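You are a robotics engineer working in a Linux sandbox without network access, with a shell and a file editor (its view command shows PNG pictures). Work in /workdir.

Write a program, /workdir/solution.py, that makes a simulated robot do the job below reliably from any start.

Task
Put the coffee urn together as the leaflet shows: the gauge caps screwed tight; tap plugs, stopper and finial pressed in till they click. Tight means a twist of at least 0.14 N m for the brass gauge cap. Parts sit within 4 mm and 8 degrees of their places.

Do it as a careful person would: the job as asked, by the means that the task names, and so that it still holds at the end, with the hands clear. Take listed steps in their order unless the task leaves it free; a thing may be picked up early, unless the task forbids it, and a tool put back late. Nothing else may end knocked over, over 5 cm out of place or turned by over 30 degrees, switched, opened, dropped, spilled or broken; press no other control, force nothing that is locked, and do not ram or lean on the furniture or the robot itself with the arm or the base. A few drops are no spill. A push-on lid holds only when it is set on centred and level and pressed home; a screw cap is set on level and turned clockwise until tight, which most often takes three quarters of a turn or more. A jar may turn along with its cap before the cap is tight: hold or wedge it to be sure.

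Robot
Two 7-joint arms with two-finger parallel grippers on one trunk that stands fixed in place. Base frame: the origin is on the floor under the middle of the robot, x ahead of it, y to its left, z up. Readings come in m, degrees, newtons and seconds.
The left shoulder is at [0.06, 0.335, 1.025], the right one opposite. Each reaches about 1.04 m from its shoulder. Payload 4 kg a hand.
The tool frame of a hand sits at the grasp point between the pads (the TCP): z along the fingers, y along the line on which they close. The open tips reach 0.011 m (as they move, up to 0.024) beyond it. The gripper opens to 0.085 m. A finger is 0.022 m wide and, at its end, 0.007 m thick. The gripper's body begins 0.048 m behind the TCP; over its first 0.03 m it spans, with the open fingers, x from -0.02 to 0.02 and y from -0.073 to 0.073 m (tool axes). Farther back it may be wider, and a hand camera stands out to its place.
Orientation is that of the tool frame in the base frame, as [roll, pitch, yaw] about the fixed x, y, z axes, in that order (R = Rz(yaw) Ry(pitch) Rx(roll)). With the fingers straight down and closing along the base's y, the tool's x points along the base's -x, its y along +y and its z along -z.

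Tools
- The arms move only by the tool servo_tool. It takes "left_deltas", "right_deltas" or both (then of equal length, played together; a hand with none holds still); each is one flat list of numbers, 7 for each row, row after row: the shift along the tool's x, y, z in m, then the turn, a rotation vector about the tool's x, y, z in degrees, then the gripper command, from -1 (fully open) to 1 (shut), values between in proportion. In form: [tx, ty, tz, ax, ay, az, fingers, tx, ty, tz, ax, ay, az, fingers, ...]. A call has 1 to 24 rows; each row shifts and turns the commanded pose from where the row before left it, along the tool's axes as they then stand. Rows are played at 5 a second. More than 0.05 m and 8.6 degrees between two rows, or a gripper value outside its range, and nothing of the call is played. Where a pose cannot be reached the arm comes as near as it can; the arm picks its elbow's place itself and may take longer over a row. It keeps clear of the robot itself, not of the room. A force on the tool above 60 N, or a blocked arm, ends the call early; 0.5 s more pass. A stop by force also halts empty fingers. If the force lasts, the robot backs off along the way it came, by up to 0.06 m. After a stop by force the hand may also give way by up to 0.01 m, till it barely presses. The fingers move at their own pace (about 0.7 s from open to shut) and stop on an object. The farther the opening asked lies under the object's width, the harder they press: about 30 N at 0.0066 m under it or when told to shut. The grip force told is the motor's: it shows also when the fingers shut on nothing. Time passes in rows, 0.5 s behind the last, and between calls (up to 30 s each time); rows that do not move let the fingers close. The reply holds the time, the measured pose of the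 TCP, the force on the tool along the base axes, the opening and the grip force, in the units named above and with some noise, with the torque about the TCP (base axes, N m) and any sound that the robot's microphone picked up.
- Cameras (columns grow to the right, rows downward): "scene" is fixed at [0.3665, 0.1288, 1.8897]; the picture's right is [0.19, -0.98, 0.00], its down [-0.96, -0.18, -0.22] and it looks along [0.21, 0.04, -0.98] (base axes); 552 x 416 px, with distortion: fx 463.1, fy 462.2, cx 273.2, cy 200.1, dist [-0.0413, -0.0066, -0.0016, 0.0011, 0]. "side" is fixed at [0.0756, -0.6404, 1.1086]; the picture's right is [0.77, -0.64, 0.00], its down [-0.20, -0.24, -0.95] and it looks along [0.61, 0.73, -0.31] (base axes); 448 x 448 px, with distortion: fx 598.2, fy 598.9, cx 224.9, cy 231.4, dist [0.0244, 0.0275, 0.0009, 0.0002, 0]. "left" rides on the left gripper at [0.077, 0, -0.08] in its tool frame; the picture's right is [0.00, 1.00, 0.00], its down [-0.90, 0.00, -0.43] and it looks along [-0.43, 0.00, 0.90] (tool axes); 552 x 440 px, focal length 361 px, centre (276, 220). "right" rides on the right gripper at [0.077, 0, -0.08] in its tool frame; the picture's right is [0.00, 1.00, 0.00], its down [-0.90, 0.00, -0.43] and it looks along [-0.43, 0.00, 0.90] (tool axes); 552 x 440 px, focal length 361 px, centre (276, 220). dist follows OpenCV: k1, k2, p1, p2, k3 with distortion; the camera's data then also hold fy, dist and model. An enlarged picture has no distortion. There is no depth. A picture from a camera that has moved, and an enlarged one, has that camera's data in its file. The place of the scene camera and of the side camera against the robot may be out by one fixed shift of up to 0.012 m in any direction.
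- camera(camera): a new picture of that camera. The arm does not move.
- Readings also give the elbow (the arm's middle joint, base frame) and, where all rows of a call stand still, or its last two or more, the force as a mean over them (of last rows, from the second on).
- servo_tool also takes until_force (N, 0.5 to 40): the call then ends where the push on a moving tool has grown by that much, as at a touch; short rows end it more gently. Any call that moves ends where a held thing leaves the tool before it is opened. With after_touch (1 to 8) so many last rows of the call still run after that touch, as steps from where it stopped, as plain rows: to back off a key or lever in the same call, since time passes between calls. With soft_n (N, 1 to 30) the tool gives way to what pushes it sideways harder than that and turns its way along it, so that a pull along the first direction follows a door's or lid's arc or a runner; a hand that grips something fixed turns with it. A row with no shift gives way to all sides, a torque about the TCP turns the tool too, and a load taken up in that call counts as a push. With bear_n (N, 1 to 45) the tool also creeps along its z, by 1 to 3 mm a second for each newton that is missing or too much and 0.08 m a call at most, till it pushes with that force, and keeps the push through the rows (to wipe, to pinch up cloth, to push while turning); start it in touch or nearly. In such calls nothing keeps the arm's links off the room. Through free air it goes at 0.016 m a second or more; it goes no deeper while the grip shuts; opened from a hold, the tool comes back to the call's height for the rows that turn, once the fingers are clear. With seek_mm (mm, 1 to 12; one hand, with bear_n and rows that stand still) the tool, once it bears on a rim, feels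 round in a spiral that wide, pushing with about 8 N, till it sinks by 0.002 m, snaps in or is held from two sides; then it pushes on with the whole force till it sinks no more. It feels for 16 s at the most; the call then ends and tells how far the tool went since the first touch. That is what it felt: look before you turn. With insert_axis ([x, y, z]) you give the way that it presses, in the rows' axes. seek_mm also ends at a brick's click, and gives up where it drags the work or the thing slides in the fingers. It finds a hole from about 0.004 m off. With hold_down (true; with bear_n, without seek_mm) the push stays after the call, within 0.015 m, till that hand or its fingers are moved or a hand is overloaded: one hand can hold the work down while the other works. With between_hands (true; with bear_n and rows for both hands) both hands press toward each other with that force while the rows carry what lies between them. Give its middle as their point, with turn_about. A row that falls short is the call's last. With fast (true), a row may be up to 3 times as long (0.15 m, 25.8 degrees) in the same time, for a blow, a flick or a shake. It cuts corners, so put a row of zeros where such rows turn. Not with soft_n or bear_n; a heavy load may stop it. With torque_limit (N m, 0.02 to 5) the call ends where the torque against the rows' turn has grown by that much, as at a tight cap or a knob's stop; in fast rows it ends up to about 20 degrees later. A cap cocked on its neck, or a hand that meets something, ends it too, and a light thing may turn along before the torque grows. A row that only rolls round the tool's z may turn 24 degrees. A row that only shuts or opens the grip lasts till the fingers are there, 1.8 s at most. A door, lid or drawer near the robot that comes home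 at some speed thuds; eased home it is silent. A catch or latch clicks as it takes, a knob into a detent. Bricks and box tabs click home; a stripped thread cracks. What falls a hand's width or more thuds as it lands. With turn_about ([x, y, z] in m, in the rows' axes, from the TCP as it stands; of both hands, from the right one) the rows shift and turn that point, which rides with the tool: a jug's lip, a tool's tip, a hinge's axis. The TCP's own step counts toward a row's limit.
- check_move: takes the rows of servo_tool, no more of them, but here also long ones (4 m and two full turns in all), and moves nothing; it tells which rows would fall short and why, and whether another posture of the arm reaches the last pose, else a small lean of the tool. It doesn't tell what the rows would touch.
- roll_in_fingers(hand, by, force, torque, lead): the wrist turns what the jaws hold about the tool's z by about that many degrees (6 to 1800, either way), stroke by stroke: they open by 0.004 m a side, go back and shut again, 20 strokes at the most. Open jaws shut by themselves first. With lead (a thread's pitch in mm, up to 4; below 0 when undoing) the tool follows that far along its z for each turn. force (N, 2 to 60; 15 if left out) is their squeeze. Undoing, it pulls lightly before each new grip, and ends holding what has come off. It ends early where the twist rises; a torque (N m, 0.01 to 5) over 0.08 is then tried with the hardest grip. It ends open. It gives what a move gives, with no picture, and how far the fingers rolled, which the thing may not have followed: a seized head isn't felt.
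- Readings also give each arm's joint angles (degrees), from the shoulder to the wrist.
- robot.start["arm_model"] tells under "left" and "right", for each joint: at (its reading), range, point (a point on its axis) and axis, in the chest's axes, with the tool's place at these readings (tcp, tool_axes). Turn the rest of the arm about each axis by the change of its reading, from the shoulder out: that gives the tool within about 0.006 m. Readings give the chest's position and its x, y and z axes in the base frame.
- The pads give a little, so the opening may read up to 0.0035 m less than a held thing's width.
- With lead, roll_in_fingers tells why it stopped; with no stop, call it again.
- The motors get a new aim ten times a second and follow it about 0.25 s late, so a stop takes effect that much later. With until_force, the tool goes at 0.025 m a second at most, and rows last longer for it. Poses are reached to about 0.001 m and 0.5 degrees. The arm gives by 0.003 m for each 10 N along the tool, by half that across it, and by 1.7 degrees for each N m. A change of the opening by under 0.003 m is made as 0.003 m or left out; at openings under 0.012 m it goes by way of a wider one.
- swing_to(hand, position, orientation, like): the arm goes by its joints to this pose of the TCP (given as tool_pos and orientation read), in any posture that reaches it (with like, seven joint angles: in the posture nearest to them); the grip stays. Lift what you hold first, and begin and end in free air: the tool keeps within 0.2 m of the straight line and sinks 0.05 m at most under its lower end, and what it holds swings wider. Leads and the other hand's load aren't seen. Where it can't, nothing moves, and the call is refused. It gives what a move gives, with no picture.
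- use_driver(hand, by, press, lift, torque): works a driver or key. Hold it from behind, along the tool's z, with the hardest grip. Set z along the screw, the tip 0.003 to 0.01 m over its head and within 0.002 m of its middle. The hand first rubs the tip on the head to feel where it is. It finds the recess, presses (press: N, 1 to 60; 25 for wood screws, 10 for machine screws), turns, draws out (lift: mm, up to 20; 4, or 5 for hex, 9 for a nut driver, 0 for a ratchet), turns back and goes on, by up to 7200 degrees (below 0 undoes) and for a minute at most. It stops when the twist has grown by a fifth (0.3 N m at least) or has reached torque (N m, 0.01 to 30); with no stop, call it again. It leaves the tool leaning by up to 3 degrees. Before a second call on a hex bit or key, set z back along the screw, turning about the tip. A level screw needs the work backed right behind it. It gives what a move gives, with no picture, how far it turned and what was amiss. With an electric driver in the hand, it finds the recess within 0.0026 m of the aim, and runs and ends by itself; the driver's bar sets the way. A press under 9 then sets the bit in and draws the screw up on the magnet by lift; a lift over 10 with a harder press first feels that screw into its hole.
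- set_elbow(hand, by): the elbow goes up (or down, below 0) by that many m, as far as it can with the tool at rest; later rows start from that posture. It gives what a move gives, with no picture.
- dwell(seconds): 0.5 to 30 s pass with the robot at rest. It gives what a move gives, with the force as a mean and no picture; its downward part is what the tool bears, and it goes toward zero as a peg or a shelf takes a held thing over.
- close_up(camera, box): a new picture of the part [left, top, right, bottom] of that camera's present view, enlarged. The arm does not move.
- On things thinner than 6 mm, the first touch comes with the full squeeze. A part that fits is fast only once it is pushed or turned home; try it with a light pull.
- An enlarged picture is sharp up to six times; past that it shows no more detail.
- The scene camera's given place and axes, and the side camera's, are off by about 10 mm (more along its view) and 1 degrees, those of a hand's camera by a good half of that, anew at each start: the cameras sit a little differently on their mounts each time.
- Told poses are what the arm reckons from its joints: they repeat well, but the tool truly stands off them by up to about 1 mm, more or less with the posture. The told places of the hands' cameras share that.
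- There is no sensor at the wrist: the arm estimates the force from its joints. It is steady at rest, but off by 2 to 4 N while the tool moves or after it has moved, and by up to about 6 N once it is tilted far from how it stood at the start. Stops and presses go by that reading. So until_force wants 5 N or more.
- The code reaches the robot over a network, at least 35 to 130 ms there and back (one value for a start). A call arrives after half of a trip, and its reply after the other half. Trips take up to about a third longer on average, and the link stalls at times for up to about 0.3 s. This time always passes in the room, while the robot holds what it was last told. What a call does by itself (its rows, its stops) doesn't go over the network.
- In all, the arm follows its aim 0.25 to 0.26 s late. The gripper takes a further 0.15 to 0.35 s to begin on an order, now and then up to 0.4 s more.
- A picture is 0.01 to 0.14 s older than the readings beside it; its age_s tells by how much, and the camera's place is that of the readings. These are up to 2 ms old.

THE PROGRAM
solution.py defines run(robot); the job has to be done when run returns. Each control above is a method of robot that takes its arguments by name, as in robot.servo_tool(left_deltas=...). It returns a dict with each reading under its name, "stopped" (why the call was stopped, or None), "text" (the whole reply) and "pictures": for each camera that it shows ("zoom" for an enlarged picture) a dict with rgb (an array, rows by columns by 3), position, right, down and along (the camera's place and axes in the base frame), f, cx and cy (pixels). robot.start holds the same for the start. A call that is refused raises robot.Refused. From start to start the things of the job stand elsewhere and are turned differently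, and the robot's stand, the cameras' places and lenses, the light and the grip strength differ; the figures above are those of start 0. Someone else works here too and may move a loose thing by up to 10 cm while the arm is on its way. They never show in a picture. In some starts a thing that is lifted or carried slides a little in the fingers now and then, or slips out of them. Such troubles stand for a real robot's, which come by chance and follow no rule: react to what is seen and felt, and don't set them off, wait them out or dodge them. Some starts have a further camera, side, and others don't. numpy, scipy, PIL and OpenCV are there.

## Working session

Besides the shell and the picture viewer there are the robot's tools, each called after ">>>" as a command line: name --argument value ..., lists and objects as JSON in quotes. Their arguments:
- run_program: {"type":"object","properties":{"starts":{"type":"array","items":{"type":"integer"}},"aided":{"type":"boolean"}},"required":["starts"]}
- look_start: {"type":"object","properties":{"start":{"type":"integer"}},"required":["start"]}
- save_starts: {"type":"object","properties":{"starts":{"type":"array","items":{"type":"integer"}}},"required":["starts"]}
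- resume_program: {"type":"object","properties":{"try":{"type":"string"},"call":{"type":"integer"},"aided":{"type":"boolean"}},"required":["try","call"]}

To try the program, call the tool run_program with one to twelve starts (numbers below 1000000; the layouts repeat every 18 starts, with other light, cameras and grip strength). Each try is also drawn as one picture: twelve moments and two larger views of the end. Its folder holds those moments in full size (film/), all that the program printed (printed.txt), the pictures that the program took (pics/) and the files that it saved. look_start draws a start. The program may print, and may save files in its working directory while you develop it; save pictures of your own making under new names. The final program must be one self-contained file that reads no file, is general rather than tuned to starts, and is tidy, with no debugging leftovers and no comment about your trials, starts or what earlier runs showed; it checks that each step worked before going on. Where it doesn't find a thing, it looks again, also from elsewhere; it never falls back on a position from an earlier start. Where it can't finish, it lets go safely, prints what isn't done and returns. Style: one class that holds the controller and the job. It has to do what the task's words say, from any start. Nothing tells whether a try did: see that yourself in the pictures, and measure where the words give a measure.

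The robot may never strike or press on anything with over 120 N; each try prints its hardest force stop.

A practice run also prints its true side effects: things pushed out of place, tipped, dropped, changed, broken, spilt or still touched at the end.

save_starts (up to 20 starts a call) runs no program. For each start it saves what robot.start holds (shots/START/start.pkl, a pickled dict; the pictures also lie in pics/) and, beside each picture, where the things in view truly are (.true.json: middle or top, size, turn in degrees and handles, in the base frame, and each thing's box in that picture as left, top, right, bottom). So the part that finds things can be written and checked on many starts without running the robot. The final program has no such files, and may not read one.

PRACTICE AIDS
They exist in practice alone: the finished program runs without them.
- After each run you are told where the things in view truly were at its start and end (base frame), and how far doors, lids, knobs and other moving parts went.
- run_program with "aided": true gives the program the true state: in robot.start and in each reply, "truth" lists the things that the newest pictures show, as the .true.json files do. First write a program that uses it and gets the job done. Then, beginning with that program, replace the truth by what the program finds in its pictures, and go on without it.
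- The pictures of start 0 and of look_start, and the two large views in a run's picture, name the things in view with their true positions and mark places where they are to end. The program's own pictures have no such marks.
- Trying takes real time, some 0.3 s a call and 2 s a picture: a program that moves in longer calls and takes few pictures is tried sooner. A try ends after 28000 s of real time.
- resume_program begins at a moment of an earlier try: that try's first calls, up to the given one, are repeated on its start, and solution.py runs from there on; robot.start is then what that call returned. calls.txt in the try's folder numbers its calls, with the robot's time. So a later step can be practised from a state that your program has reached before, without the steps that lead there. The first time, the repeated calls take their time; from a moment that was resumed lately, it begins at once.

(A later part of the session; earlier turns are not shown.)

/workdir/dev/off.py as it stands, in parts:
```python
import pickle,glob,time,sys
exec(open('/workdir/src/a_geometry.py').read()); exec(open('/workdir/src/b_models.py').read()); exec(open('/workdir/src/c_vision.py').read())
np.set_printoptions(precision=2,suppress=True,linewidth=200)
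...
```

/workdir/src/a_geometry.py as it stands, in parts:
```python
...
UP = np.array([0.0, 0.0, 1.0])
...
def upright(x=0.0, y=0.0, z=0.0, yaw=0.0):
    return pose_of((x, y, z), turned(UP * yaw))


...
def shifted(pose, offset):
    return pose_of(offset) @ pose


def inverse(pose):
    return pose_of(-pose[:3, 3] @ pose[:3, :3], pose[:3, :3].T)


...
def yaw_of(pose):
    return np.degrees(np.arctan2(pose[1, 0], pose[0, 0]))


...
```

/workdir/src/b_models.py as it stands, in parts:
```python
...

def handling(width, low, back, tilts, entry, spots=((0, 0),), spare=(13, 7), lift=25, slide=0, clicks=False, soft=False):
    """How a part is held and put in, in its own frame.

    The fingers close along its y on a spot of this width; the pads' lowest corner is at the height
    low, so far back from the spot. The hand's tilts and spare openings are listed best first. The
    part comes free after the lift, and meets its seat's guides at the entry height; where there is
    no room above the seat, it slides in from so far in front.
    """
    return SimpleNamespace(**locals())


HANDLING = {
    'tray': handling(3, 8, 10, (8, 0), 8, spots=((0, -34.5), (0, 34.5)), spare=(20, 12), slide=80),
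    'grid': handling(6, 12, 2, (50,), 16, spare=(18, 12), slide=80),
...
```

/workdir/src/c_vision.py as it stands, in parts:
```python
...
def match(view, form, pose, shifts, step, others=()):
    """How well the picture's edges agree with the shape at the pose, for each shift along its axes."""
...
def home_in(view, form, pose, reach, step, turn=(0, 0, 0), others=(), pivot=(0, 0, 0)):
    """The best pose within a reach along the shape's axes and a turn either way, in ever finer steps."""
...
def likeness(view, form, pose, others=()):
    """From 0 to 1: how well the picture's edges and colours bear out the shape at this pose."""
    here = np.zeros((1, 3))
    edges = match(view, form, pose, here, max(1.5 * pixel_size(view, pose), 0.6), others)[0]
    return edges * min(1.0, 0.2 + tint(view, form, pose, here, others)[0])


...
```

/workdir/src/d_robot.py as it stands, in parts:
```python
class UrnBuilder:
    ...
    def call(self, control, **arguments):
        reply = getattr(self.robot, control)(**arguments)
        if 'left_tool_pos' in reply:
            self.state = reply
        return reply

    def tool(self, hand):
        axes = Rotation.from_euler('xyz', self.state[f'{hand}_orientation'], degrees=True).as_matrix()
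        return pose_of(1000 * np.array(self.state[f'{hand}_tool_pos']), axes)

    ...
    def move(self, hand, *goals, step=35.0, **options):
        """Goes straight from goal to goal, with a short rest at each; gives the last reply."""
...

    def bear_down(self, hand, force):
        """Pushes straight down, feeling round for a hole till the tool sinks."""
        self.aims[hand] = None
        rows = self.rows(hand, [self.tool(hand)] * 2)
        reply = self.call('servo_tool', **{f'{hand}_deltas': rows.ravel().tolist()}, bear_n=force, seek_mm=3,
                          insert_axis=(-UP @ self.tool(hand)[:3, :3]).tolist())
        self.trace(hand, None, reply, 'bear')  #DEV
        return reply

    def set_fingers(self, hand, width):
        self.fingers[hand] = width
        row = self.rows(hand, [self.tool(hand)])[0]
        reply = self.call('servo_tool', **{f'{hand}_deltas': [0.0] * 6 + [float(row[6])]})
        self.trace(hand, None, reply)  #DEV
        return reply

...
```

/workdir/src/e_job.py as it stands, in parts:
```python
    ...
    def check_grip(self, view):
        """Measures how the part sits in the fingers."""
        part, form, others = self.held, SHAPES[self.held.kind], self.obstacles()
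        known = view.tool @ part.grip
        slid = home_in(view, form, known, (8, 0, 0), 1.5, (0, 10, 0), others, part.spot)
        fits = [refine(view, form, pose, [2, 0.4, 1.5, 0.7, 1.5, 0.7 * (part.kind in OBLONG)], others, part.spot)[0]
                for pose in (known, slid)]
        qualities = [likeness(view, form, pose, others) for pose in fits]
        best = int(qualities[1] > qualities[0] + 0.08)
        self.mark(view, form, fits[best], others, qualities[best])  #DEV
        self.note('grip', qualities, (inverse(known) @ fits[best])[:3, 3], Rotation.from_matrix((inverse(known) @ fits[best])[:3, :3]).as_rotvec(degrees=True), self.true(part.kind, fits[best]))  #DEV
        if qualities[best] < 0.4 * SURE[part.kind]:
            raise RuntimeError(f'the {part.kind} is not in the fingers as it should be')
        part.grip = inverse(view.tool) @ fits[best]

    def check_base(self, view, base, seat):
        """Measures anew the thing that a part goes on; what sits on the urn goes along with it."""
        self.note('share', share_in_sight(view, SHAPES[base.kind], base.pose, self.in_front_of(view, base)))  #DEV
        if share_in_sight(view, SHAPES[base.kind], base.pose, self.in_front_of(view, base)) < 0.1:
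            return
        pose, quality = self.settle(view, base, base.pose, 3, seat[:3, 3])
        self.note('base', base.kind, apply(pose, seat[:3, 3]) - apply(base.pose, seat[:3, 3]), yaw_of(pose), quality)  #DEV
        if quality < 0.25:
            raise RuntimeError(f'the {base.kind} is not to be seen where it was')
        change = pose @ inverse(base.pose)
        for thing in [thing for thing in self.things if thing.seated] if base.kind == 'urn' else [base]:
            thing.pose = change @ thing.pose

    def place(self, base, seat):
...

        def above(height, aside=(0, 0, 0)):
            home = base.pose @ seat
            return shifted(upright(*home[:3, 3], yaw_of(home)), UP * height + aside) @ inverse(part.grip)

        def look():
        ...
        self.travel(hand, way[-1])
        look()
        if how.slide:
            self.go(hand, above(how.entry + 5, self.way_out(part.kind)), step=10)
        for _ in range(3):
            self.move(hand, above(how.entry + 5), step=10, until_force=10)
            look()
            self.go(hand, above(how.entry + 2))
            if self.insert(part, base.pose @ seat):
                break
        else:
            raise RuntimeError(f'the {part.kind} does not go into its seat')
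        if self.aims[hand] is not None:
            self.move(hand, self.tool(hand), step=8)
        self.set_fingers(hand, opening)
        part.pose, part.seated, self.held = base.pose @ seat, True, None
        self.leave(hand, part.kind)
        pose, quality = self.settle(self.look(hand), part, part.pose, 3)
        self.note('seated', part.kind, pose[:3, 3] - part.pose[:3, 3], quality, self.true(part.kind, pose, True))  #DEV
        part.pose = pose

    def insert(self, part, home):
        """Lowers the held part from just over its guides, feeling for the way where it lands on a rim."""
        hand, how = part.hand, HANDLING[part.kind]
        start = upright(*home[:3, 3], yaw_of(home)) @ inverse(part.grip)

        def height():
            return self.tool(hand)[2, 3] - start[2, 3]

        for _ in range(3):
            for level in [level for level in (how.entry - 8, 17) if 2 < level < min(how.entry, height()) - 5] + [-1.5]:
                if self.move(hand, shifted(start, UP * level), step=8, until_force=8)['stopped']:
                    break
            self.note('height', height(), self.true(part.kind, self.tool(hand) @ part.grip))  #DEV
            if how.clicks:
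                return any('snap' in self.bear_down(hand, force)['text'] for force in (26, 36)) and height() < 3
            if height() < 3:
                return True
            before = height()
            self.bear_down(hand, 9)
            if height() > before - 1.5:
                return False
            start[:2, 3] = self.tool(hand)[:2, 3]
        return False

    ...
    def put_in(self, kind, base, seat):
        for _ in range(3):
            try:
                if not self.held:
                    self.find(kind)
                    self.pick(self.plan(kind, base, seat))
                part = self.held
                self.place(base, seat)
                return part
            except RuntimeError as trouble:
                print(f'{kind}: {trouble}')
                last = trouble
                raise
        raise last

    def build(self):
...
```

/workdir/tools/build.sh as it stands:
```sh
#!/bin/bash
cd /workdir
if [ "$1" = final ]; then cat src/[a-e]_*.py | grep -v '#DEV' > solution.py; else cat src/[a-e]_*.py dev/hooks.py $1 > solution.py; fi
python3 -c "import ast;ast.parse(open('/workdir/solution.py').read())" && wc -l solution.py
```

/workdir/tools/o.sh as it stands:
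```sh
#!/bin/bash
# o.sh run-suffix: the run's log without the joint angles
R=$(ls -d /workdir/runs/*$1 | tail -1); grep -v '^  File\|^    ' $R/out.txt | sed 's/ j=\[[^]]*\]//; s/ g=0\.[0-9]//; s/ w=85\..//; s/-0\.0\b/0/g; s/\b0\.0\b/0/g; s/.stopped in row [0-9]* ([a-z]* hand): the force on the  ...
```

View /workdir/v/a.png

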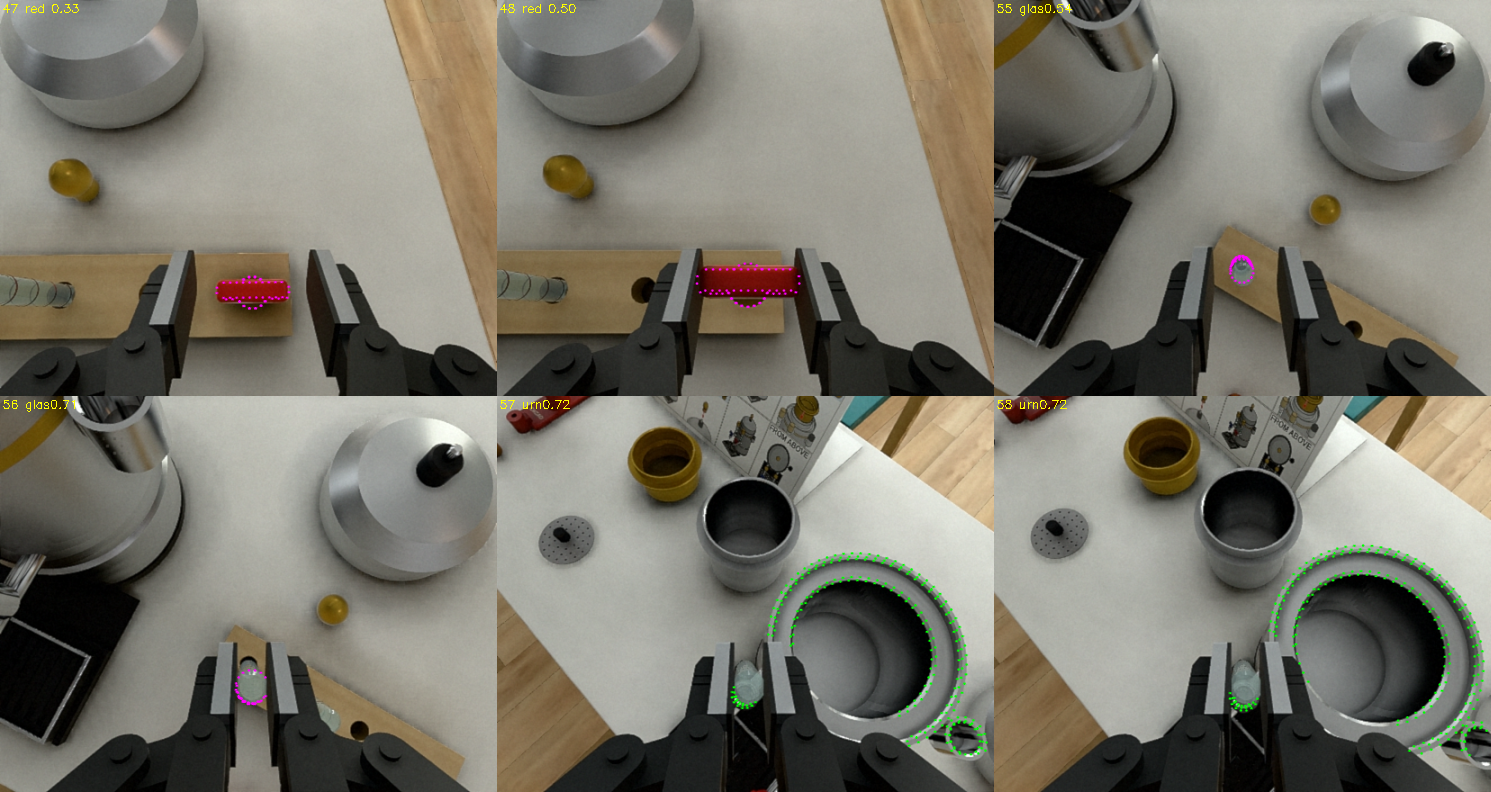

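```bash
cd /workdir; python3 - <<'E'
p='src/e_job.py'; s=open(p).read()
a=s.index("        slid = home_in(view, form, known")
b=s.index("    def check_base")
s=s[:a]+"""        quality = likeness(view, form, known, others)
        self.mark(view, form, known, others, quality)  #DEV
        self.note('grip', quality, self.true(part.kind, known))  #DEV

"""+s[b:]
s=s.replace("""            if how.clicks:
                return any('snap' in self.bear_down(hand, force)['text'] for force in (26, 36)) and height() < 3
            if height() < 3:
                return True
            before = height()
            self.bear_down(hand, 9)
""","""            if how.clicks and height() < 7:
                return any('snap' in self.bear_down(hand, force)['text'] for force in (26, 38))
            if height() < 3:
                return True
            before = height()
            self.bear_down(hand, 9, seek_mm=3)
""")
open(p,'w').write(s)
p='src/d_robot.py'; s=open(p).read()
s=s.replace("""    def bear_down(self, hand, force):
        \"\"\"Pushes straight down, feeling round for a hole till the tool sinks.\"\"\"
        self.aims[hand] = None
        rows = self.rows(hand, [self.tool(hand)] * 2)
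        reply = self.call('servo_tool', **{f'{hand}_deltas': rows.ravel().tolist()}, bear_n=force, seek_mm=3,
""","""    def bear_down(self, hand, force, **options):
        \"\"\"Pushes straight down with this force for a moment.\"\"\"
        self.aims[hand] = None
        rows = self.rows(hand, [self.tool(hand)] * 10)
        reply = self.call('servo_tool', **{f'{hand}_deltas': rows.ravel().tolist()}, bear_n=force, **options,
""")
open(p,'w').write(s)
E
tools/build.sh
```

```text
1193 solution.py
```

>>> run_program --starts '[0,1,2]' --aided true

```text
start 0: the program ran to its end; ended at 187 s after 127 calls; force stops 0; side effects: none; picture: runs/027_start0/film.png
truly, at the start (base frame, m): inner coffee pot middle [0.769, 0.288, 0.78], turned -90.0 degrees; brass filter basket middle [0.785, 0.478, 0.75], turned -98.0 degrees; water spreader middle [0.597, 0.505, 0.733], turned -81.0 degrees; domed urn lid middle [0.835, -0.137, 0.765], turned -102.0 degrees; urn drip tray middle [0.545, 0.327, 0.73], turned -81.0 degrees; black drip grid middle [0.65, 0.311, 0.734], turned -90.0 degrees; gauge glass middle [0.648, -0.075, 0.777], turned -95.0 degrees; orange gauge seal middle [0.552, -0.048, 0.724], turned -111.0 degrees; gauge glass middle [0.645, -0.122, 0.777], turned -95.0 degrees; orange gauge seal middle [0.546, -0.117, 0.724], turned -94.0 degrees; brass finial middle [0.718, -0.119, 0.738], turned -112.0 degrees; brass gauge cap middle [0.536, -0.157, 0.734], turned -94.0 degrees; blue tap plug middle [0.641, -0.172, 0.748], turned -95.0 degrees; brass gauge cap middle [0.52, -0.212, 0.734], turned -87.0 degrees; red tap plug middle [0.636, -0.228, 0.748], turned -95.0 degrees; black filler stopper middle [0.549, -0.276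, 0.734], turned -121.0 degrees
truly, at the end (base frame, m): inner coffee pot middle [0.769, 0.288, 0.78], turned -90.0 degrees; brass filter basket middle [0.785, 0.478, 0.75], turned -98.0 degrees; water spreader middle [0.597, 0.505, 0.733], turned -81.0 degrees; domed urn lid middle [0.835, -0.137, 0.765], turned -102.0 degrees; urn drip tray middle [0.566, 0.109, 0.734], turned -90.0 degrees; black drip grid middle [0.567, 0.108, 0.742], turned -90.0 degrees; gauge glass middle [0.648, -0.075, 0.777], turned -95.0 degrees; orange gauge seal middle [0.552, -0.048, 0.724], turned -111.0 degrees; gauge glass middle [0.645, -0.122, 0.777], turned -95.0 degrees; orange gauge seal middle [0.546, -0.117, 0.724], turned -94.0 degrees; brass finial middle [0.718, -0.119, 0.738], turned -112.0 degrees; brass gauge cap middle [0.536, -0.157, 0.734], turned -94.0 degrees; blue tap plug middle [0.567, 0.15, 0.831], turned -87.0 degrees; brass gauge cap middle [0.52, -0.212, 0.734], turned -87.0 degrees; red tap plug middle [0.636, -0.228, 0.748], turned -95.0 degrees; black filler stopper middle [0.549, -0.276, 0.734], turned -121.0 degrees
blue plug: the right hand did not get where it should: out of reach
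Traceback (most recent call last):
RuntimeError: the right hand did not get where it should: out of reach
spent {'servo_tool': (56, 51), 'swing_to': (4, 6), 'check_move': (20, 6), 'camera': (28, 15), 'close_up': (18, 10), 'dwell': (1, 0)} 123 cpu 29

start 1: the program ran to its end; ended at 77 s after 58 calls; force stops 0; side effects: none; picture: runs/027_start1/film.png
truly, at the start (base frame, m): inner coffee pot middle [0.876, 0.182, 0.78], turned -89.0 degrees; brass filter basket middle [0.776, 0.385, 0.75], turned -89.0 degrees; water spreader middle [0.655, 0.482, 0.733], turned -78.0 degrees; domed urn lid middle [0.763, -0.241, 0.765], turned -94.0 degrees; urn drip tray middle [0.542, 0.284, 0.73], turned -100.0 degrees; black drip grid middle [0.641, 0.293, 0.734], turned -91.0 degrees; gauge glass middle [0.639, -0.094, 0.777], turned -95.0 degrees; orange gauge seal middle [0.621, -0.035, 0.724], turned -85.0 degrees; gauge glass middle [0.635, -0.141, 0.777], turned -95.0 degrees; orange gauge seal middle [0.538, -0.106, 0.724], turned -99.0 degrees; brass finial middle [0.789, -0.045, 0.738], turned -83.0 degrees; brass gauge cap middle [0.547, -0.154, 0.734], turned -95.0 degrees; blue tap plug middle [0.631, -0.191, 0.748], turned -95.0 degrees; brass gauge cap middle [0.511, -0.222, 0.734], turned -93.0 degrees; red tap plug middle [0.626, -0.247, 0.748], turned -95.0 degrees; black filler stopper middle [0.554, -0.304, 0.734], turned -91.0 degrees
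truly, at the end (base frame, m): inner coffee pot middle [0.876, 0.182, 0.78], turned -89.0 degrees; brass filter basket middle [0.776, 0.385, 0.75], turned -89.0 degrees; water spreader middle [0.655, 0.482, 0.733], turned -78.0 degrees; domed urn lid middle [0.763, -0.241, 0.765], turned -94.0 degrees; urn drip tray middle [0.54, 0.344, 0.73], turned -100.0 degrees; black drip grid middle [0.641, 0.293, 0.734], turned -91.0 degrees; gauge glass middle [0.639, -0.094, 0.777], turned -95.0 degrees; orange gauge seal middle [0.621, -0.035, 0.724], turned -85.0 degrees; gauge glass middle [0.635, -0.141, 0.777], turned -95.0 degrees; orange gauge seal middle [0.538, -0.106, 0.724], turned -99.0 degrees; brass finial middle [0.789, -0.045, 0.738], turned -83.0 degrees; brass gauge cap middle [0.547, -0.154, 0.734], turned -95.0 degrees; blue tap plug middle [0.631, -0.191, 0.748], turned -95.0 degrees; brass gauge cap middle [0.511, -0.222, 0.734], turned -93.0 degrees; red tap plug middle [0.626, -0.247, 0.748], turned -95.0 degrees; black filler stopper middle [0.554, -0.304, 0.734], turned -91.0 degrees
tray: the tray is no longer where it was
Traceback (most recent call last):
RuntimeError: the tray is no longer where it was
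spent {'servo_tool': (14, 10), 'swing_to': (3, 4), 'check_move': (12, 4), 'camera': (12, 6), 'close_up': (17, 9)} 65 cpu 25

start 2: the program ran to its end; ended at 207 s after 134 calls; force stops 0; side effects: none; picture: runs/027_start2/film.png
truly, at the start (base frame, m): inner coffee pot middle [0.77, 0.292, 0.78], turned -79.0 degrees; brass filter basket middle [0.727, 0.445, 0.75], turned -88.0 degrees; water spreader middle [0.555, 0.441, 0.733], turned -91.0 degrees; domed urn lid middle [0.877, -0.219, 0.765], turned -84.0 degrees; urn drip tray middle [0.544, 0.302, 0.73], turned -88.0 degrees; black drip grid middle [0.646, 0.277, 0.734], turned -91.0 degrees; gauge glass middle [0.637, -0.046, 0.777], turned -85.0 degrees; orange gauge seal middle [0.564, -0.053, 0.724], turned -100.0 degrees; gauge glass middle [0.641, -0.093, 0.777], turned -85.0 degrees; orange gauge seal middle [0.504, -0.082, 0.724], turned -85.0 degrees; brass finial middle [0.714, -0.047, 0.738], turned -71.0 degrees; brass gauge cap middle [0.534, -0.146, 0.734], turned -122.0 degrees; blue tap plug middle [0.645, -0.143, 0.748], turned -85.0 degrees; brass gauge cap middle [0.518, -0.198, 0.734], turned -104.0 degrees; red tap plug middle [0.65, -0.198, 0.748], turned -85.0 degrees; black filler stopper middle [0.572, -0.202, 0.734], turned -105.0 degrees
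truly, at the end (base frame, m): inner coffee pot middle [0.77, 0.292, 0.78], turned -79.0 degrees; brass filter basket middle [0.727, 0.445, 0.75], turned -88.0 degrees; water spreader middle [0.555, 0.441, 0.733], turned -91.0 degrees; domed urn lid middle [0.877, -0.219, 0.765], turned -84.0 degrees; urn drip tray middle [0.563, 0.111, 0.734], turned -90.0 degrees; black drip grid middle [0.563, 0.112, 0.742], turned -90.0 degrees; gauge glass middle [0.637, -0.046, 0.777], turned -85.0 degrees; orange gauge seal middle [0.564, -0.053, 0.724], turned -100.0 degrees; gauge glass middle [0.641, -0.093, 0.777], turned -85.0 degrees; orange gauge seal middle [0.504, -0.082, 0.724], turned -85.0 degrees; brass finial middle [0.714, -0.047, 0.738], turned -71.0 degrees; brass gauge cap middle [0.534, -0.146, 0.734], turned -122.0 degrees; blue tap plug middle [0.567, 0.15, 0.831], turned -90.0 degrees; brass gauge cap middle [0.518, -0.198, 0.734], turned -104.0 degrees; red tap plug middle [0.65, -0.198, 0.748], turned -85.0 degrees; black filler stopper middle [0.572, -0.202, 0.734], turned -105.0 degrees
blue plug: the right hand did not get where it should: out of reach
Traceback (most recent call last):
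RuntimeError: the right hand did not get where it should: out of reach
spent {'servo_tool': (60, 63), 'swing_to': (4, 7), 'check_move': (20, 6), 'camera': (28, 15), 'close_up': (21, 12), 'dwell': (1, 1)} 140 cpu 31
```

```bash
cd /workdir; tools/o.sh start0 | tail -15 | head -11; tools/o.sh start2 | sed -n '/pick tray/,/pick grid/p' | tail -16;  tools/o.sh start2 | tail -14 | head -10
```

```text
   grip 0.38 | true-est [1.0 0.1 1.1] tilt 0
   share 0.25
   base urn [-0.2 0 -0.5] 0.14 0.62
#121 t=177 r [554.4 148.7 877.4] e[0.1 -0.9 0.4][-0.1 0 -0.1] F[-1.4 2.8 2.2] w=36.4 g=29.7 
#122 t=178 r [554.5 150.3 869.4] e[0.2 0.7 2.4][-0.1 -0.1 -0.1] F[-2.2 1.5 6.5] w=36.4 g=29.9 
#123 t=179 r [554.4 150.3 862.4] e[0.1 0.7 6.9][0 -0.3 -0.2] F[-4.3 -0.4 12.0] w=36.4 g=30.0 
   height 5.39 | true-est [0.4 -0.2 0.9] tilt 0
#124 t=182 rbear [554.4 150.2 857.1]  F[-9.0 -2.7 26.3] w=36.4 g=30.1 ['heard: snap']
#125 t=184 r [555.5 150.4 857.0]  F[-1.8 3.5 2.4] w=43.2 
#126 t=186 r [554.7 150.4 882.8] e[-0.8 0 -16.2][-0.1 0.8 0] F[-1.7 2.1 2.5] w=43.2 
blue plug: the right hand did not get where it should: out of reach
#72 t=107 l [532.8 109.1 769.4] e[0 0.5 0.4][0 -0.2 0.2] F[0.2 -0.8 -1.2] w=2.8 g=39.6  p32
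   grip 0.64 | true-est [-0.3 -0.2 0.5] tilt 0
   share 0.20
   base urn [1.6 0.6 0] 0.04 0.90
#74 t=108 l [534.5 108.7 766.2] e[0.1 -0.6 0.3][0 0 -0.3] F[1.0 -1.2 -1.3] w=2.8 g=40.3 
#75 t=110 l [534.8 108.0 758.6] e[0.4 -1.3 4.2][0 -0.9 0.2] F[0.2 -0.2 6.2] w=3.6 g=40.6 
   height 2.66 | true-est [0.4 -0.1 2.9] tilt 4
#76 t=111 l [534.8 107.7 759.7] e[0 -0.3 1.1][-0.1 -0.5 0] F[2.7 0.2 2.5] w=3.2 g=40.0 
#77 t=112 l [534.4 107.7 757.8]  F[2.3 -0.3 -0.8] w=14.8 
#78 t=115 l [454.7 108.0 782.0] e[0.3 0.4 0.3][0 0 0] F[3.0 -0.7 -0.8] w=14.8  p33
   seated tray [-0.6 -0.6 0.1] 0.48 | true-est [1.7 -0.6 4.0] tilt 7 at [-147.0 -1.0 18.0] z [4.0 32.0] yaw -90.0
#81 t=119 l [570.2 377.2 1104.0] e[-0.7 -0.6 0.6][0 0.2 0.4] F[1.4 -0.3 0.7]  p34 p35
   confirm spreader [554.6 441.1 720.3] 0.52 0.30 () p36
   confirm stopper [900.3 328.9 719.8] 0.27 0.11 () p37
   confirm stopper [632.7 52.4 719.7] 0.30 0.21 ()
   pick grid left 13.83 24 -0.97 130.00
#127 t=193 r [554.9 149.8 877.5] e[-0.6 0 0.2][-0.3 -0.4 -0.3] F[0.7 3.6 -2.0] w=36.0 g=44.5 
#128 t=195 r [555.0 150.0 872.0] e[-0.5 0.2 4.7][-0.1 0.1 -0.3] F[-1.3 3.3 -1.8] w=36.0 g=44.3 [STOP]
   height 14.66 | true-est [1.5 0 -0.1] tilt 0
#129 t=198 rbear [554.2 150.1 863.0]  F[-2.2 4.4 0.5] w=36.0 g=44.4 ['the right tool went since the first touch: [-0.0003,-0.0001,-0.0067]','stopped in row 10 (right hand): it sank and bears again,or is held from two sid
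#130 t=199 r [554.1 149.9 862.6] e[-0.1 -0.2 6.8][0.1 -0.5 -0.3] F[0.3 3.8 -0.7] w=36.0 g=43.7 [STOP]
   height 5.26 | true-est [1.1 0 0.1] tilt 0
#131 t=202 rbear [554.1 149.9 857.2]  F[-7.3 -2.8 25.6] w=36.0 g=44.3 ['heard: snap']
#132 t=204 r [554.0 149.9 857.2]  F[0.3 3.4 0.1] w=42.8 
#133 t=206 r [555.3 149.9 879.9] e[1.3 0 -19.3][-0.2 1.0 0.5] F[1.1 4.5 -3.5] w=42.8 
blue plug: the right hand did not get where it should: out of reach
```

```bash
cd /workdir; python3 - <<'E'
p='src/e_job.py'; s=open(p).read()
s=s.replace("""                return any('snap' in self.bear_down(hand, force)['text'] for force in (26, 38))
""","""                return any('snap' in self.move(hand, shifted(start, -UP * 28), step=4, until_force=force)['text']
                           for force in (22, 36))
""")
s=s.replace("self.bear_down(hand, 9, seek_mm=3)","self.feel_for_hole(hand)")
s=s.replace("""                last = trouble
                raise
""","""                last = trouble
                if self.held:
                    raise
""")
s=s.replace("""            home = base.pose @ seat
            return shifted(upright(*home[:3, 3], yaw_of(home)), UP * height + aside) @ inverse(part.grip)
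""","""            return shifted(home(), UP * height + aside) @ inverse(part.grip)
""")
s=s.replace("""        def above(height""","""        def home():
            pose = base.pose @ seat
            return upright(*pose[:3, 3] - how.short * base.pose[:3, 0], yaw_of(pose))

        def above(height""")
s=s.replace("self.insert(part, base.pose @ seat)","self.insert(part, home())")
s=s.replace("start = upright(*home[:3, 3], yaw_of(home)) @ inverse(part.grip)","start = home @ inverse(part.grip)")
s=s.replace("""        self.set_fingers(hand, opening)
        part.pose, part.seated""","""        if how.short:
            self.move(hand, shifted(self.tool(hand), (how.short - 1) * base.pose[:3, 0]), step=2)
        self.set_fingers(hand, opening)
        part.pose, part.seated""")
open(p,'w').write(s)
p='src/d_robot.py'; s=open(p).read()
s=s.replace("""    def bear_down(self, hand, force, **options):
        \"\"\"Pushes straight down with this force for a moment.\"\"\"
        self.aims[hand] = None
        rows = self.rows(hand, [self.tool(hand)] * 10)
        reply = self.call('servo_tool', **{f'{hand}_deltas': rows.ravel().tolist()}, bear_n=force, **options,
""","""    def feel_for_hole(self, hand):
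        \"\"\"Bears down lightly and feels round in a spiral till the tool sinks.\"\"\"
        self.aims[hand] = None
        rows = self.rows(hand, [self.tool(hand)] * 2)
        reply = self.call('servo_tool', **{f'{hand}_deltas': rows.ravel().tolist()}, bear_n=9, seek_mm=3,
""")
open(p,'w').write(s)
p='src/b_models.py'; s=open(p).read()
s=s.replace("lift=25, slide=0, clicks","lift=25, slide=0, short=0, clicks").replace("spare=(20, 12), slide=80)","spare=(20, 12), slide=80, short=4.5)")
open(p,'w').write(s)
E
tools/build.sh
```

```text
1200 solution.py
```

>>> run_program --starts '[0,1,2]' --aided true

```text
start 0: the program ran to its end; ended at 788 s after 449 calls; force stops 0; side effects: urn finial is still touched; picture: runs/028_start0/film.png
truly, at the start (base frame, m): inner coffee pot middle [0.769, 0.288, 0.78], turned -90.0 degrees; brass filter basket middle [0.785, 0.478, 0.75], turned -98.0 degrees; water spreader middle [0.597, 0.505, 0.733], turned -81.0 degrees; domed urn lid middle [0.835, -0.137, 0.765], turned -102.0 degrees; urn drip tray middle [0.545, 0.327, 0.73], turned -81.0 degrees; black drip grid middle [0.65, 0.311, 0.734], turned -90.0 degrees; gauge glass middle [0.648, -0.075, 0.777], turned -95.0 degrees; orange gauge seal middle [0.552, -0.048, 0.724], turned -111.0 degrees; gauge glass middle [0.645, -0.122, 0.777], turned -95.0 degrees; orange gauge seal middle [0.546, -0.117, 0.724], turned -94.0 degrees; brass finial middle [0.718, -0.119, 0.738], turned -112.0 degrees; brass gauge cap middle [0.536, -0.157, 0.734], turned -94.0 degrees; blue tap plug middle [0.641, -0.172, 0.748], turned -95.0 degrees; brass gauge cap middle [0.52, -0.212, 0.734], turned -87.0 degrees; red tap plug middle [0.636,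 -0.228, 0.748], turned -95.0 degrees; black filler stopper middle [0.549, -0.276, 0.734], turned -121.0 degrees
truly, at the end (base frame, m): inner coffee pot middle [0.717, 0.111, 0.87], turned -106.0 degrees; brass filter basket middle [0.717, 0.111, 0.915], turned -128.0 degrees; water spreader middle [0.718, 0.111, 0.936], turned -112.0 degrees; domed urn lid middle [0.717, 0.109, 0.955], turned -86.0 degrees; urn drip tray middle [0.566, 0.109, 0.734], turned -90.0 degrees; black drip grid middle [0.566, 0.108, 0.742], turned -90.0 degrees; gauge glass middle [0.623, 0.15, 0.875], turned -76.0 degrees; orange gauge seal middle [0.623, 0.15, 0.919], turned -105.0 degrees; gauge glass middle [0.623, 0.07, 0.875], turned -90.0 degrees; orange gauge seal middle [0.623, 0.07, 0.919], turned -126.0 degrees; brass finial middle [0.717, 0.11, 1.042], turned -98.0 degrees; brass gauge cap middle [0.623, 0.15, 0.92], turned -78.0 degrees; blue tap plug middle [0.567, 0.15, 0.831], turned -90.0 degrees; brass gauge cap middle [0.623, 0.07, 0.92], turned -41.0 degrees; red tap plug middle [0.567, 0.07, 0.831], turned -90.0 degrees; black filler stopper middle [0.717, 0.011, 0.908], turned -16.0 degrees
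finial: the lid is not to be seen where it was
Traceback (most recent call last):
RuntimeError: the lid is not to be seen where it was
spent {'servo_tool': (247, 207), 'swing_to': (10, 14), 'check_move': (61, 15), 'camera': (109, 56), 'close_up': (18, 11), 'roll_in_fingers': (4, 122)} 485 cpu 57

start 1: the program ran to its end; ended at 766 s after 447 calls; force stops 0; side effects: urn finial is still touched; picture: runs/028_start1/film.png
truly, at the start (base frame, m): inner coffee pot middle [0.876, 0.182, 0.78], turned -89.0 degrees; brass filter basket middle [0.776, 0.385, 0.75], turned -89.0 degrees; water spreader middle [0.655, 0.482, 0.733], turned -78.0 degrees; domed urn lid middle [0.763, -0.241, 0.765], turned -94.0 degrees; urn drip tray middle [0.542, 0.284, 0.73], turned -100.0 degrees; black drip grid middle [0.641, 0.293, 0.734], turned -91.0 degrees; gauge glass middle [0.639, -0.094, 0.777], turned -95.0 degrees; orange gauge seal middle [0.621, -0.035, 0.724], turned -85.0 degrees; gauge glass middle [0.635, -0.141, 0.777], turned -95.0 degrees; orange gauge seal middle [0.538, -0.106, 0.724], turned -99.0 degrees; brass finial middle [0.789, -0.045, 0.738], turned -83.0 degrees; brass gauge cap middle [0.547, -0.154, 0.734], turned -95.0 degrees; blue tap plug middle [0.631, -0.191, 0.748], turned -95.0 degrees; brass gauge cap middle [0.511, -0.222, 0.734], turned -93.0 degrees; red tap plug middle [0.626, -0.247, 0.748], turned -95.0 degrees; black filler stopper middle [0.554, -0.304, 0.734], turned -91.0 degrees
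truly, at the end (base frame, m): inner coffee pot middle [0.717, 0.11, 0.87], turned -105.0 degrees; brass filter basket middle [0.716, 0.109, 0.915], turned -119.0 degrees; water spreader middle [0.716, 0.108, 0.936], turned -107.0 degrees; domed urn lid middle [0.716, 0.109, 0.955], turned -75.0 degrees; urn drip tray middle [0.565, 0.11, 0.734], turned 90.0 degrees; black drip grid middle [0.566, 0.111, 0.742], turned -90.0 degrees; gauge glass middle [0.623, 0.149, 0.875], turned -75.0 degrees; orange gauge seal middle [0.623, 0.069, 0.919], turned -135.0 degrees; gauge glass middle [0.623, 0.07, 0.875], turned -90.0 degrees; orange gauge seal middle [0.623, 0.149, 0.919], turned -74.0 degrees; brass finial middle [0.716, 0.111, 1.042], turned -98.0 degrees; brass gauge cap middle [0.623, 0.15, 0.92], turned -64.0 degrees; blue tap plug middle [0.567, 0.15, 0.831], turned -89.0 degrees; brass gauge cap middle [0.623, 0.07, 0.92], turned -48.0 degrees; red tap plug middle [0.567, 0.07, 0.831], turned -88.0 degrees; black filler stopper middle [0.717, 0.011, 0.908], turned -60.0 degrees
finial: the lid is not to be seen where it was
Traceback (most recent call last):
RuntimeError: the lid is not to be seen where it was
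spent {'servo_tool': (246, 222), 'swing_to': (10, 15), 'check_move': (61, 13), 'camera': (109, 55), 'close_up': (17, 10), 'roll_in_fingers': (4, 112)} 488 cpu 57

start 2: the program ran to its end; ended at 840 s after 478 calls; force stops 0; side effects: urn finial is still touched; picture: runs/028_start2/film.png
truly, at the start (base frame, m): inner coffee pot middle [0.77, 0.292, 0.78], turned -79.0 degrees; brass filter basket middle [0.727, 0.445, 0.75], turned -88.0 degrees; water spreader middle [0.555, 0.441, 0.733], turned -91.0 degrees; domed urn lid middle [0.877, -0.219, 0.765], turned -84.0 degrees; urn drip tray middle [0.544, 0.302, 0.73], turned -88.0 degrees; black drip grid middle [0.646, 0.277, 0.734], turned -91.0 degrees; gauge glass middle [0.637, -0.046, 0.777], turned -85.0 degrees; orange gauge seal middle [0.564, -0.053, 0.724], turned -100.0 degrees; gauge glass middle [0.641, -0.093, 0.777], turned -85.0 degrees; orange gauge seal middle [0.504, -0.082, 0.724], turned -85.0 degrees; brass finial middle [0.714, -0.047, 0.738], turned -71.0 degrees; brass gauge cap middle [0.534, -0.146, 0.734], turned -122.0 degrees; blue tap plug middle [0.645, -0.143, 0.748], turned -85.0 degrees; brass gauge cap middle [0.518, -0.198, 0.734], turned -104.0 degrees; red tap plug middle [0.65, -0.198, 0.748], turned -85.0 degrees; black filler stopper middle [0.572, -0.202, 0.734], turned -105.0 degrees
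truly, at the end (base frame, m): inner coffee pot middle [0.716, 0.111, 0.87], turned -94.0 degrees; brass filter basket middle [0.718, 0.111, 0.915], turned -118.0 degrees; water spreader middle [0.717, 0.111, 0.936], turned -121.0 degrees; domed urn lid middle [0.718, 0.11, 0.955], turned -69.0 degrees; urn drip tray middle [0.565, 0.11, 0.734], turned -90.0 degrees; black drip grid middle [0.566, 0.111, 0.742], turned -90.0 degrees; gauge glass middle [0.623, 0.15, 0.875], turned -60.0 degrees; orange gauge seal middle [0.623, 0.15, 0.919], turned -90.0 degrees; gauge glass middle [0.623, 0.07, 0.875], turned -75.0 degrees; orange gauge seal middle [0.683, -0.143, 0.724], turned 135.0 degrees; brass finial middle [0.718, 0.109, 1.043], turned -71.0 degrees; brass gauge cap middle [0.623, 0.15, 0.92], turned -90.0 degrees; blue tap plug middle [0.567, 0.15, 0.831], turned -90.0 degrees; brass gauge cap middle [0.623, 0.07, 0.92], turned -74.0 degrees; red tap plug middle [0.567, 0.07, 0.831], turned -91.0 degrees; black filler stopper middle [0.717, 0.011, 0.908], turned -15.0 degrees
tray: the tray is no longer where it was
finial: the lid is not to be seen where it was
Traceback (most recent call last):
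RuntimeError: the lid is not to be seen where it was
spent {'servo_tool': (253, 219), 'swing_to': (12, 16), 'check_move': (66, 15), 'camera': (114, 59), 'close_up': (28, 17), 'dwell': (1, 1), 'roll_in_fingers': (4, 108)} 502 cpu 64
```

```bash
cd /workdir; cat > tools/s.py <<'E'
#!/usr/bin/env python3
"""s.py run-suffix... : one line for each part"""
import sys,glob,re
def short(v): return re.sub(r'-?0\.0\b','0',v)
for suf in sys.argv[1:]:
    R=sorted(glob.glob(f'/workdir/runs/*{suf}'))[-1]; out=[R.split('/')[-1]]; pic=0
    for l in open(R+'/out.txt'):
        l=l.rstrip(); w=l.split()
        if not w: continue
        te=re.search(r'true-est (\[[^]]*\]) tilt (\d+)',l)
        def err(lim=2.2):
            if not te: return ''
            v=[float(x) for x in te.group(1)[1:-1].split()]
            return (short(te.group(1)) if max(map(abs,v))>lim else '')+(f't{te.group(2)}' if int(te.group(2))>1 else '')
        if l.startswith('   pic '): pic=int(w[1])
        elif w[0]=='pick': out.append(f"p{pic+1} {' '.join(w[1:-5])} {w[-5][0]} c{float(w[-4]):.0f} T{180-float(w[-1]):.0f}")
        elif w[0]=='before': out[-1]+=' b'+re.search(r'\] (\S+)',l).group(1)+err()
        elif w[0]=='grip': out[-1]+=' g'+l.split('|')[0].split(None,1)[1].strip()+err()
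        elif w[0]=='base': out[-1]+=' B'+w[-1]
        elif w[0]=='height': out[-1]+=f' h{float(w[1]):.1f}'+err()
        elif w[0] in('seated','tight'): out[-1]+=' S'+short(re.search(r'(\[.*?)( \||$)',l).group(1))+err()
        elif w[0]=='cap': out[-1]+=' cap'+w[-1]
        elif w[0] in('gone','check','moved','slid','!'): out[-1]+=' <'+' '.join(w)[:90]+'>'
        elif l.startswith('#'):
            if 'bear' in l: out[-1]+=' SEEK'
            for m in re.findall(r'heard: (\w+)',l): out[-1]+=' *'+m
            for m in re.findall(r'fingers rolled: (-?[\d.]+)',l): out[-1]+=' r'+m
            m=re.search(r'stopped in row \d+ \(\w+ hand\): ([^;"\']*)',l)
            if m and not re.match('the force on the tool changed|it sank',m.group(1)): out[-1]+=f' <{w[0]} {m.group(1)[:60]}>'
        elif not l.startswith((' ','spent','Traceback')): out[-1]+=' !! '+l[:110]
    print('\n'.join(out))
E
chmod +x tools/s.py; tools/s.py start0 start1 start2
```

```text
028_start0
p29 tray l c10 T0 b0.66 g0.53 B0.67 g0.59 g0.55 B0.94 h1.2 S[-0.3 -0.8 0] 0.59
p36 grid l c14 T50 b0.73 g0.61 g0.58 B0.76 g0.27 h0.0 S[0.3 2.8 0] 0.25
p42 blue plug r c6 T45 b0.41 g0.52 g0.41 B0.68 g0.36 B0.63 h5.2 *snap S[0.1 -0.1 0] 0.45
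p48 red plug r c2 T45 b0.41 g0.47 g0.35 B0.68 g0.29 B0.64 h4.5 *snap S[0.2 0.5 0] 0.44
p54 glass r c8 T35 b0.53 g0.49 g0.35 B0.70 g0.47 B0.70 h-0.1 S[1.2 0.4 0] 0.53
p60 glass r c8 T35 b0.58 g0.43 g0.48 B0.65 g0.41 B0.66 h0.9 S[-0.5 -0.3 0] 0.52
p66 seal r c10 T30 b0.86 g0.62 g0.55 B0.71 g0.58 B0.74 h-1.2 S[0.6 0 0.1] 0.83
p72 seal r c9 T20 b0.83 g0.51 g0.51 B0.67 g0.52 B0.69 h-0.7 S[0.5 0.4 0] 0.75
p78 cap r c1 T25 b0.65 g0.51 g0.52 B0.72 g0.52 B0.73 h0.7 S[0 -0.1 0.1] 0.73 B0.77 cap0.71 r920.0 r143.0 S[0.6 0.1 0] 0.67
p86 cap r c1 T25 b0.68 g0.48 g0.56 B0.68 g0.51 B0.70 h1.1 S[0.1 -0.3 0] 0.64 B0.75 cap0.71 r920.0 r143.0 S[0.8 -0.1 0.1] 0.63
p94 stopper r c10 T40 b0.67 g0.47 g0.43 B0.74 g0.39 B0.75 h1.9 *snap S[0 0.2 -0.3] 0.70
p100 pot l c4 T30 b0.62 g0.31[-0.3 2.3 0.5] g0.35 B0.51 g0.34 B0.69 h-0.8 S[0.3 1.0 -1.2] 0.65
p106 basket l c0 T30 b0.77 g0.63 g0.60 B0.77 g0.60 B0.71 h-0.3 S[0 1.3 0.1] 0.76
p112 spreader l c8 T20 b0.58 g0.61 g0.73 B0.63 g0.75 B0.59 h0.4 S[0.3 0.3 0] 0.52
p118 lid r c1 T35 b0.56 g0.50 g0.54 g0.52 h-1.0 S[0.5 0.5 -0.8] 0.68
p124 finial r c1 T35 b0.56 g0.46 g0.34 B0.13 !! finial: the lid is not to be seen where it was !! RuntimeError: the lid is not to be seen where it was
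028_start1
p28 tray l c11 T0 b0.60 g0.57 B0.70 g0.61 g0.62 B0.63 h-0.5 S[-1.7 0.4 -0.3] 0.57
p35 grid l c13 T50 b0.79 g0.68 g0.73 B0.73 g0.44 h0.3 S[1.5 -2.1 0.1] 0.58[-0.6 3.6 0.3]
p41 blue plug r c7 T45 b0.39 g0.50 g0.34 B0.65 g0.33 B0.61 h5.1 *snap S[0.2 0 0.1] 0.47
p47 red plug r c2 T45 b0.41 g0.48 g0.30 B0.67 g0.25 B0.63 h4.1 *snap S[0.4 -0.5 0.1] 0.39
p53 glass r c8 T35 b0.62 g0.56 g0.61 B0.69 g0.57 B0.69 h-0.3 S[1.1 0.2 0] 0.58
p59 glass r c8 T35 b0.66 g0.46 g0.46 B0.64 g0.44 B0.65 h-0.4 S[0.8 -0.1 0] 0.56
p65 seal r c11 T30 b0.85 g0.74 g0.67 B0.71 g0.71 B0.70 h-1.0 S[0.3 0.1 0.1] 0.84
p71 seal r c10 T20 b0.85 g0.51 g0.64 B0.71 g0.64 B0.71 h-0.0 S[0.5 0 0.1] 0.73
p77 cap r c1 T25 b0.66 g0.60 g0.65 B0.76 g0.63 B0.76 h0.2 S[0.1 0 0.1] 0.72 B0.79 cap0.70 r920.0 r140.0 S[0.7 -0.3 -0.1] 0.68
p85 cap r c2 T25 b0.66 g0.61 g0.65 B0.70 g0.64 B0.71 h0.6 S[-0.1 0.3 0] 0.72 B0.80 cap0.71 r920.0 r143.0 S[0.2 -0.2 0.1] 0.62
p93 stopper r c11 T40 b0.70 g0.38 g0.36 B0.73 g0.36 B0.73 h1.0 *snap S[-0.2 0.2 -0.1] 0.71
p99 pot l c6 T30 b0.69 g0.46 g0.46 B0.45 g0.46 B0.68 h-0.7 S[0 0.4 -0.6] 0.64
p105 basket l c0 T30 b0.79 g0.59 g0.55 B0.71 g0.56 B0.69 h-0.4 S[-0.8 -1.3 -0.7] 0.77
p111 spreader l c8 T20 b0.58 g0.58 g0.67 B0.68 g0.73 B0.62 h1.4 S[0.4 -0.3 0] 0.54
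p117 lid r c1 T35 b0.58 g0.41 g0.43 g0.41 h4.8 SEEK h-0.5 S[-0.9 -0.8 -1.2] 0.64
p123 finial r c2 T35 b0.60 g0.18 g0.19 B0.12 !! finial: the lid is not to be seen where it was !! RuntimeError: the lid is not to be seen where it was
028_start2
p29 tray l c11 T0 b-0.03[-16.5 -17.8 0.3] !! tray: the tray is no longer where it was
p33 tray l c10 T0 b0.55[2.8 0 0.5] g0.48 B0.70 g0.59 g0.63 B0.93 h0.3 S[-1.8 0.7 -0.3] 0.61
p41 grid l c12 T50 b0.72 g0.47 g0.56 B0.72 g0.23 h0.4 S[1.9 2.4 0] 0.61
p47 blue plug r c4 T45 b0.50 g0.54 g0.32 B0.68 g0.27 B0.62 h4.8 *snap S[0.4 0.4 0.1] 0.42
p54 red plug r c1 T45 b0.45 g0.32 g0.24 B0.71 g0.22 B0.59 h4.4 *snap S[0.2 0.2 0] 0.40 <gone glass 0.11>
p60 glass r c8 T35 b0.62 g0.54 g0.64 B0.69 g0.68 B0.69 h0.4 S[-0.2 -0.5 0] 0.56
p69 glass r c8 T35 b0.59 g0.50 g0.59 B0.65 g0.55 B0.65 h-0.4 S[0.5 0 0] 0.51
p75 seal r c10 T30 b0.83 g0.75t2 g0.62t3 B0.70 g0.64t3 B0.73 h-1.0 S[0.3 -0.4 0.1] 0.80
p81 seal r c8 T20 b0.83 g0.66 *thud g0.02[0.6 80.1 -36.7] B0.71 g0.02[1.0 79.6 -18.0] B0.73 h-1.2[1.1 79.6 1.5] S[2.7 1.5 0] 0.10[-2.0 78.8 0.4]
p87 cap r c1 T25 b0.67 g0.64 g0.63 B0.73 g0.64 B0.72 h-0.4 S[0.3 -0.1 0.1] 0.71 B0.73 cap0.69 r920.0 r157.0 S[0.9 0.2 0.1] 0.72
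p95 cap r c1 T25 b0.72 g0.57 g0.55 B0.69 g0.55 B0.70 h0.5 S[0.1 0.1 0.1] 0.73 B0.77 cap0.69 r920.0 r143.0 S[0.2 0.2 0] 0.68
p103 stopper r c10 T40 b0.60 g0.55 g0.61 B0.73 g0.57 B0.76 h0.9 *snap S[-0.1 0.1 -0.3] 0.58
p110 pot l c4 T30 b0.57 g0.35 g0.39 B0.44 g0.38 B0.68 h-0.3 S[-0.8 1.1 -1.4] 0.65
p117 basket l c0 T30 b0.77 g0.33 g0.28 B0.67 g0.28 B0.66 h-0.7 S[0.5 0.8 -0.3] 0.75
p127 spreader l c8 T20 b0.32 g0.50 g0.71 B0.73 g0.74 B0.64 h0.3 S[-0.9 -0.3 0] 0.46
p133 lid r c1 T35 b0.54 g0.54 g0.58 g0.57 h-0.6 S[0.4 -0.6 -0.9] 0.67
p139 finial r c1 T35 b0.61 g0.49 g0.42 B0.13 !! finial: the lid is not to be seen where it was !! RuntimeError: the lid is not to be seen where it was
```

```bash
cd /workdir; tools/o.sh start2 | grep -B6 -A2 thud | cut -c1-330; tools/o.sh start2 | grep -A12 'cap \[' | head -8 | cut -c1-400; python3 tools/pv.py start1 117 118 119 123 124 125 126 127 c=4 s=0.75 n=1
```

```text
#244 t=345 r [501.7 -82.6 773.0] e[0.1 0.4 0.7][-0.1 0.2 -0.3] F[0.3 2.0 0.6] w=31.6 
#245 t=347 r [501.7 -83.6 746.9] e[0.1 -0.6 -0.4][-0.1 0.2 -0.3] F[1.3 1.9 -0.3] w=31.6 
#246 t=348 r [501.7 -83.3 747.3]  F[0.5 2.5 -0.7] w=18.0 
#247 t=350 r [501.8 -82.9 786.6] e[0.2 0.1 -0.7][0.3 -0.1 -0.1] F[0.4 1.7 -1.4] w=18.0 g=1.3  p82
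   grip 0.66 | true-est [0.2 -0.3 0.5] tilt 0
   place 8.69 30.00
#250 t=354 r [620.4 68.9 978.8] e[-0.4 0.3 0.6][-0.2 -0.2 0.2] F[0.8 0.9 -0.1] w=17.6 ['heard: thud'] p83
   grip 0.02 | true-est [0.6 80.1 -36.7] tilt 0
   share 0.59
   confirm cap [532.5 -145.8 719.4] 0.70 0.52 (0.38) p23
   confirm cap [516.8 -197.9 719.4] 0.69 0.53 (0.46) p24
   confirm finial [711.7 -48.0 719.4] 0.49 0.59 (0.45) p25
   confirm seal [563.0 -53.2 719.5] 0.60 0.83 () p26
   confirm seal [502.3 -82.0 719.4] 0.59 0.83 ()
#52 t=75 r [568.5 -162.2 1119.3] e[0.3 0 -0.7][0 0 0] F[-0.5 1.2 -1.6] 
#53 t=78 rswing [469.5 -269.8 1119.9] e[-0.5 0.2 -0.1][0.1 -0.2 -0.3] F[0.2 2.9 -1.6] 
#55 t=79 l [570.5 377.5 1102.8] e[-0.3 -0.3 -0.3][-0.2 -0.2 -0.1] F[3.6 -0.2 -0.2]  p27 p28Traceback (most recent call last):
  File "/workdir/tools/pv.py", line 8, in <module>
    v=L[k]; im=cv2.resize(cv2.imdecode(v['png'],1),None,fx=sc,fy=sc,interpolation=cv2.INTER_AREA if sc<1 else cv2.INTER_CUBIC); txt=str(v['index'])
      ~^^^
IndexError: list index out of range
```

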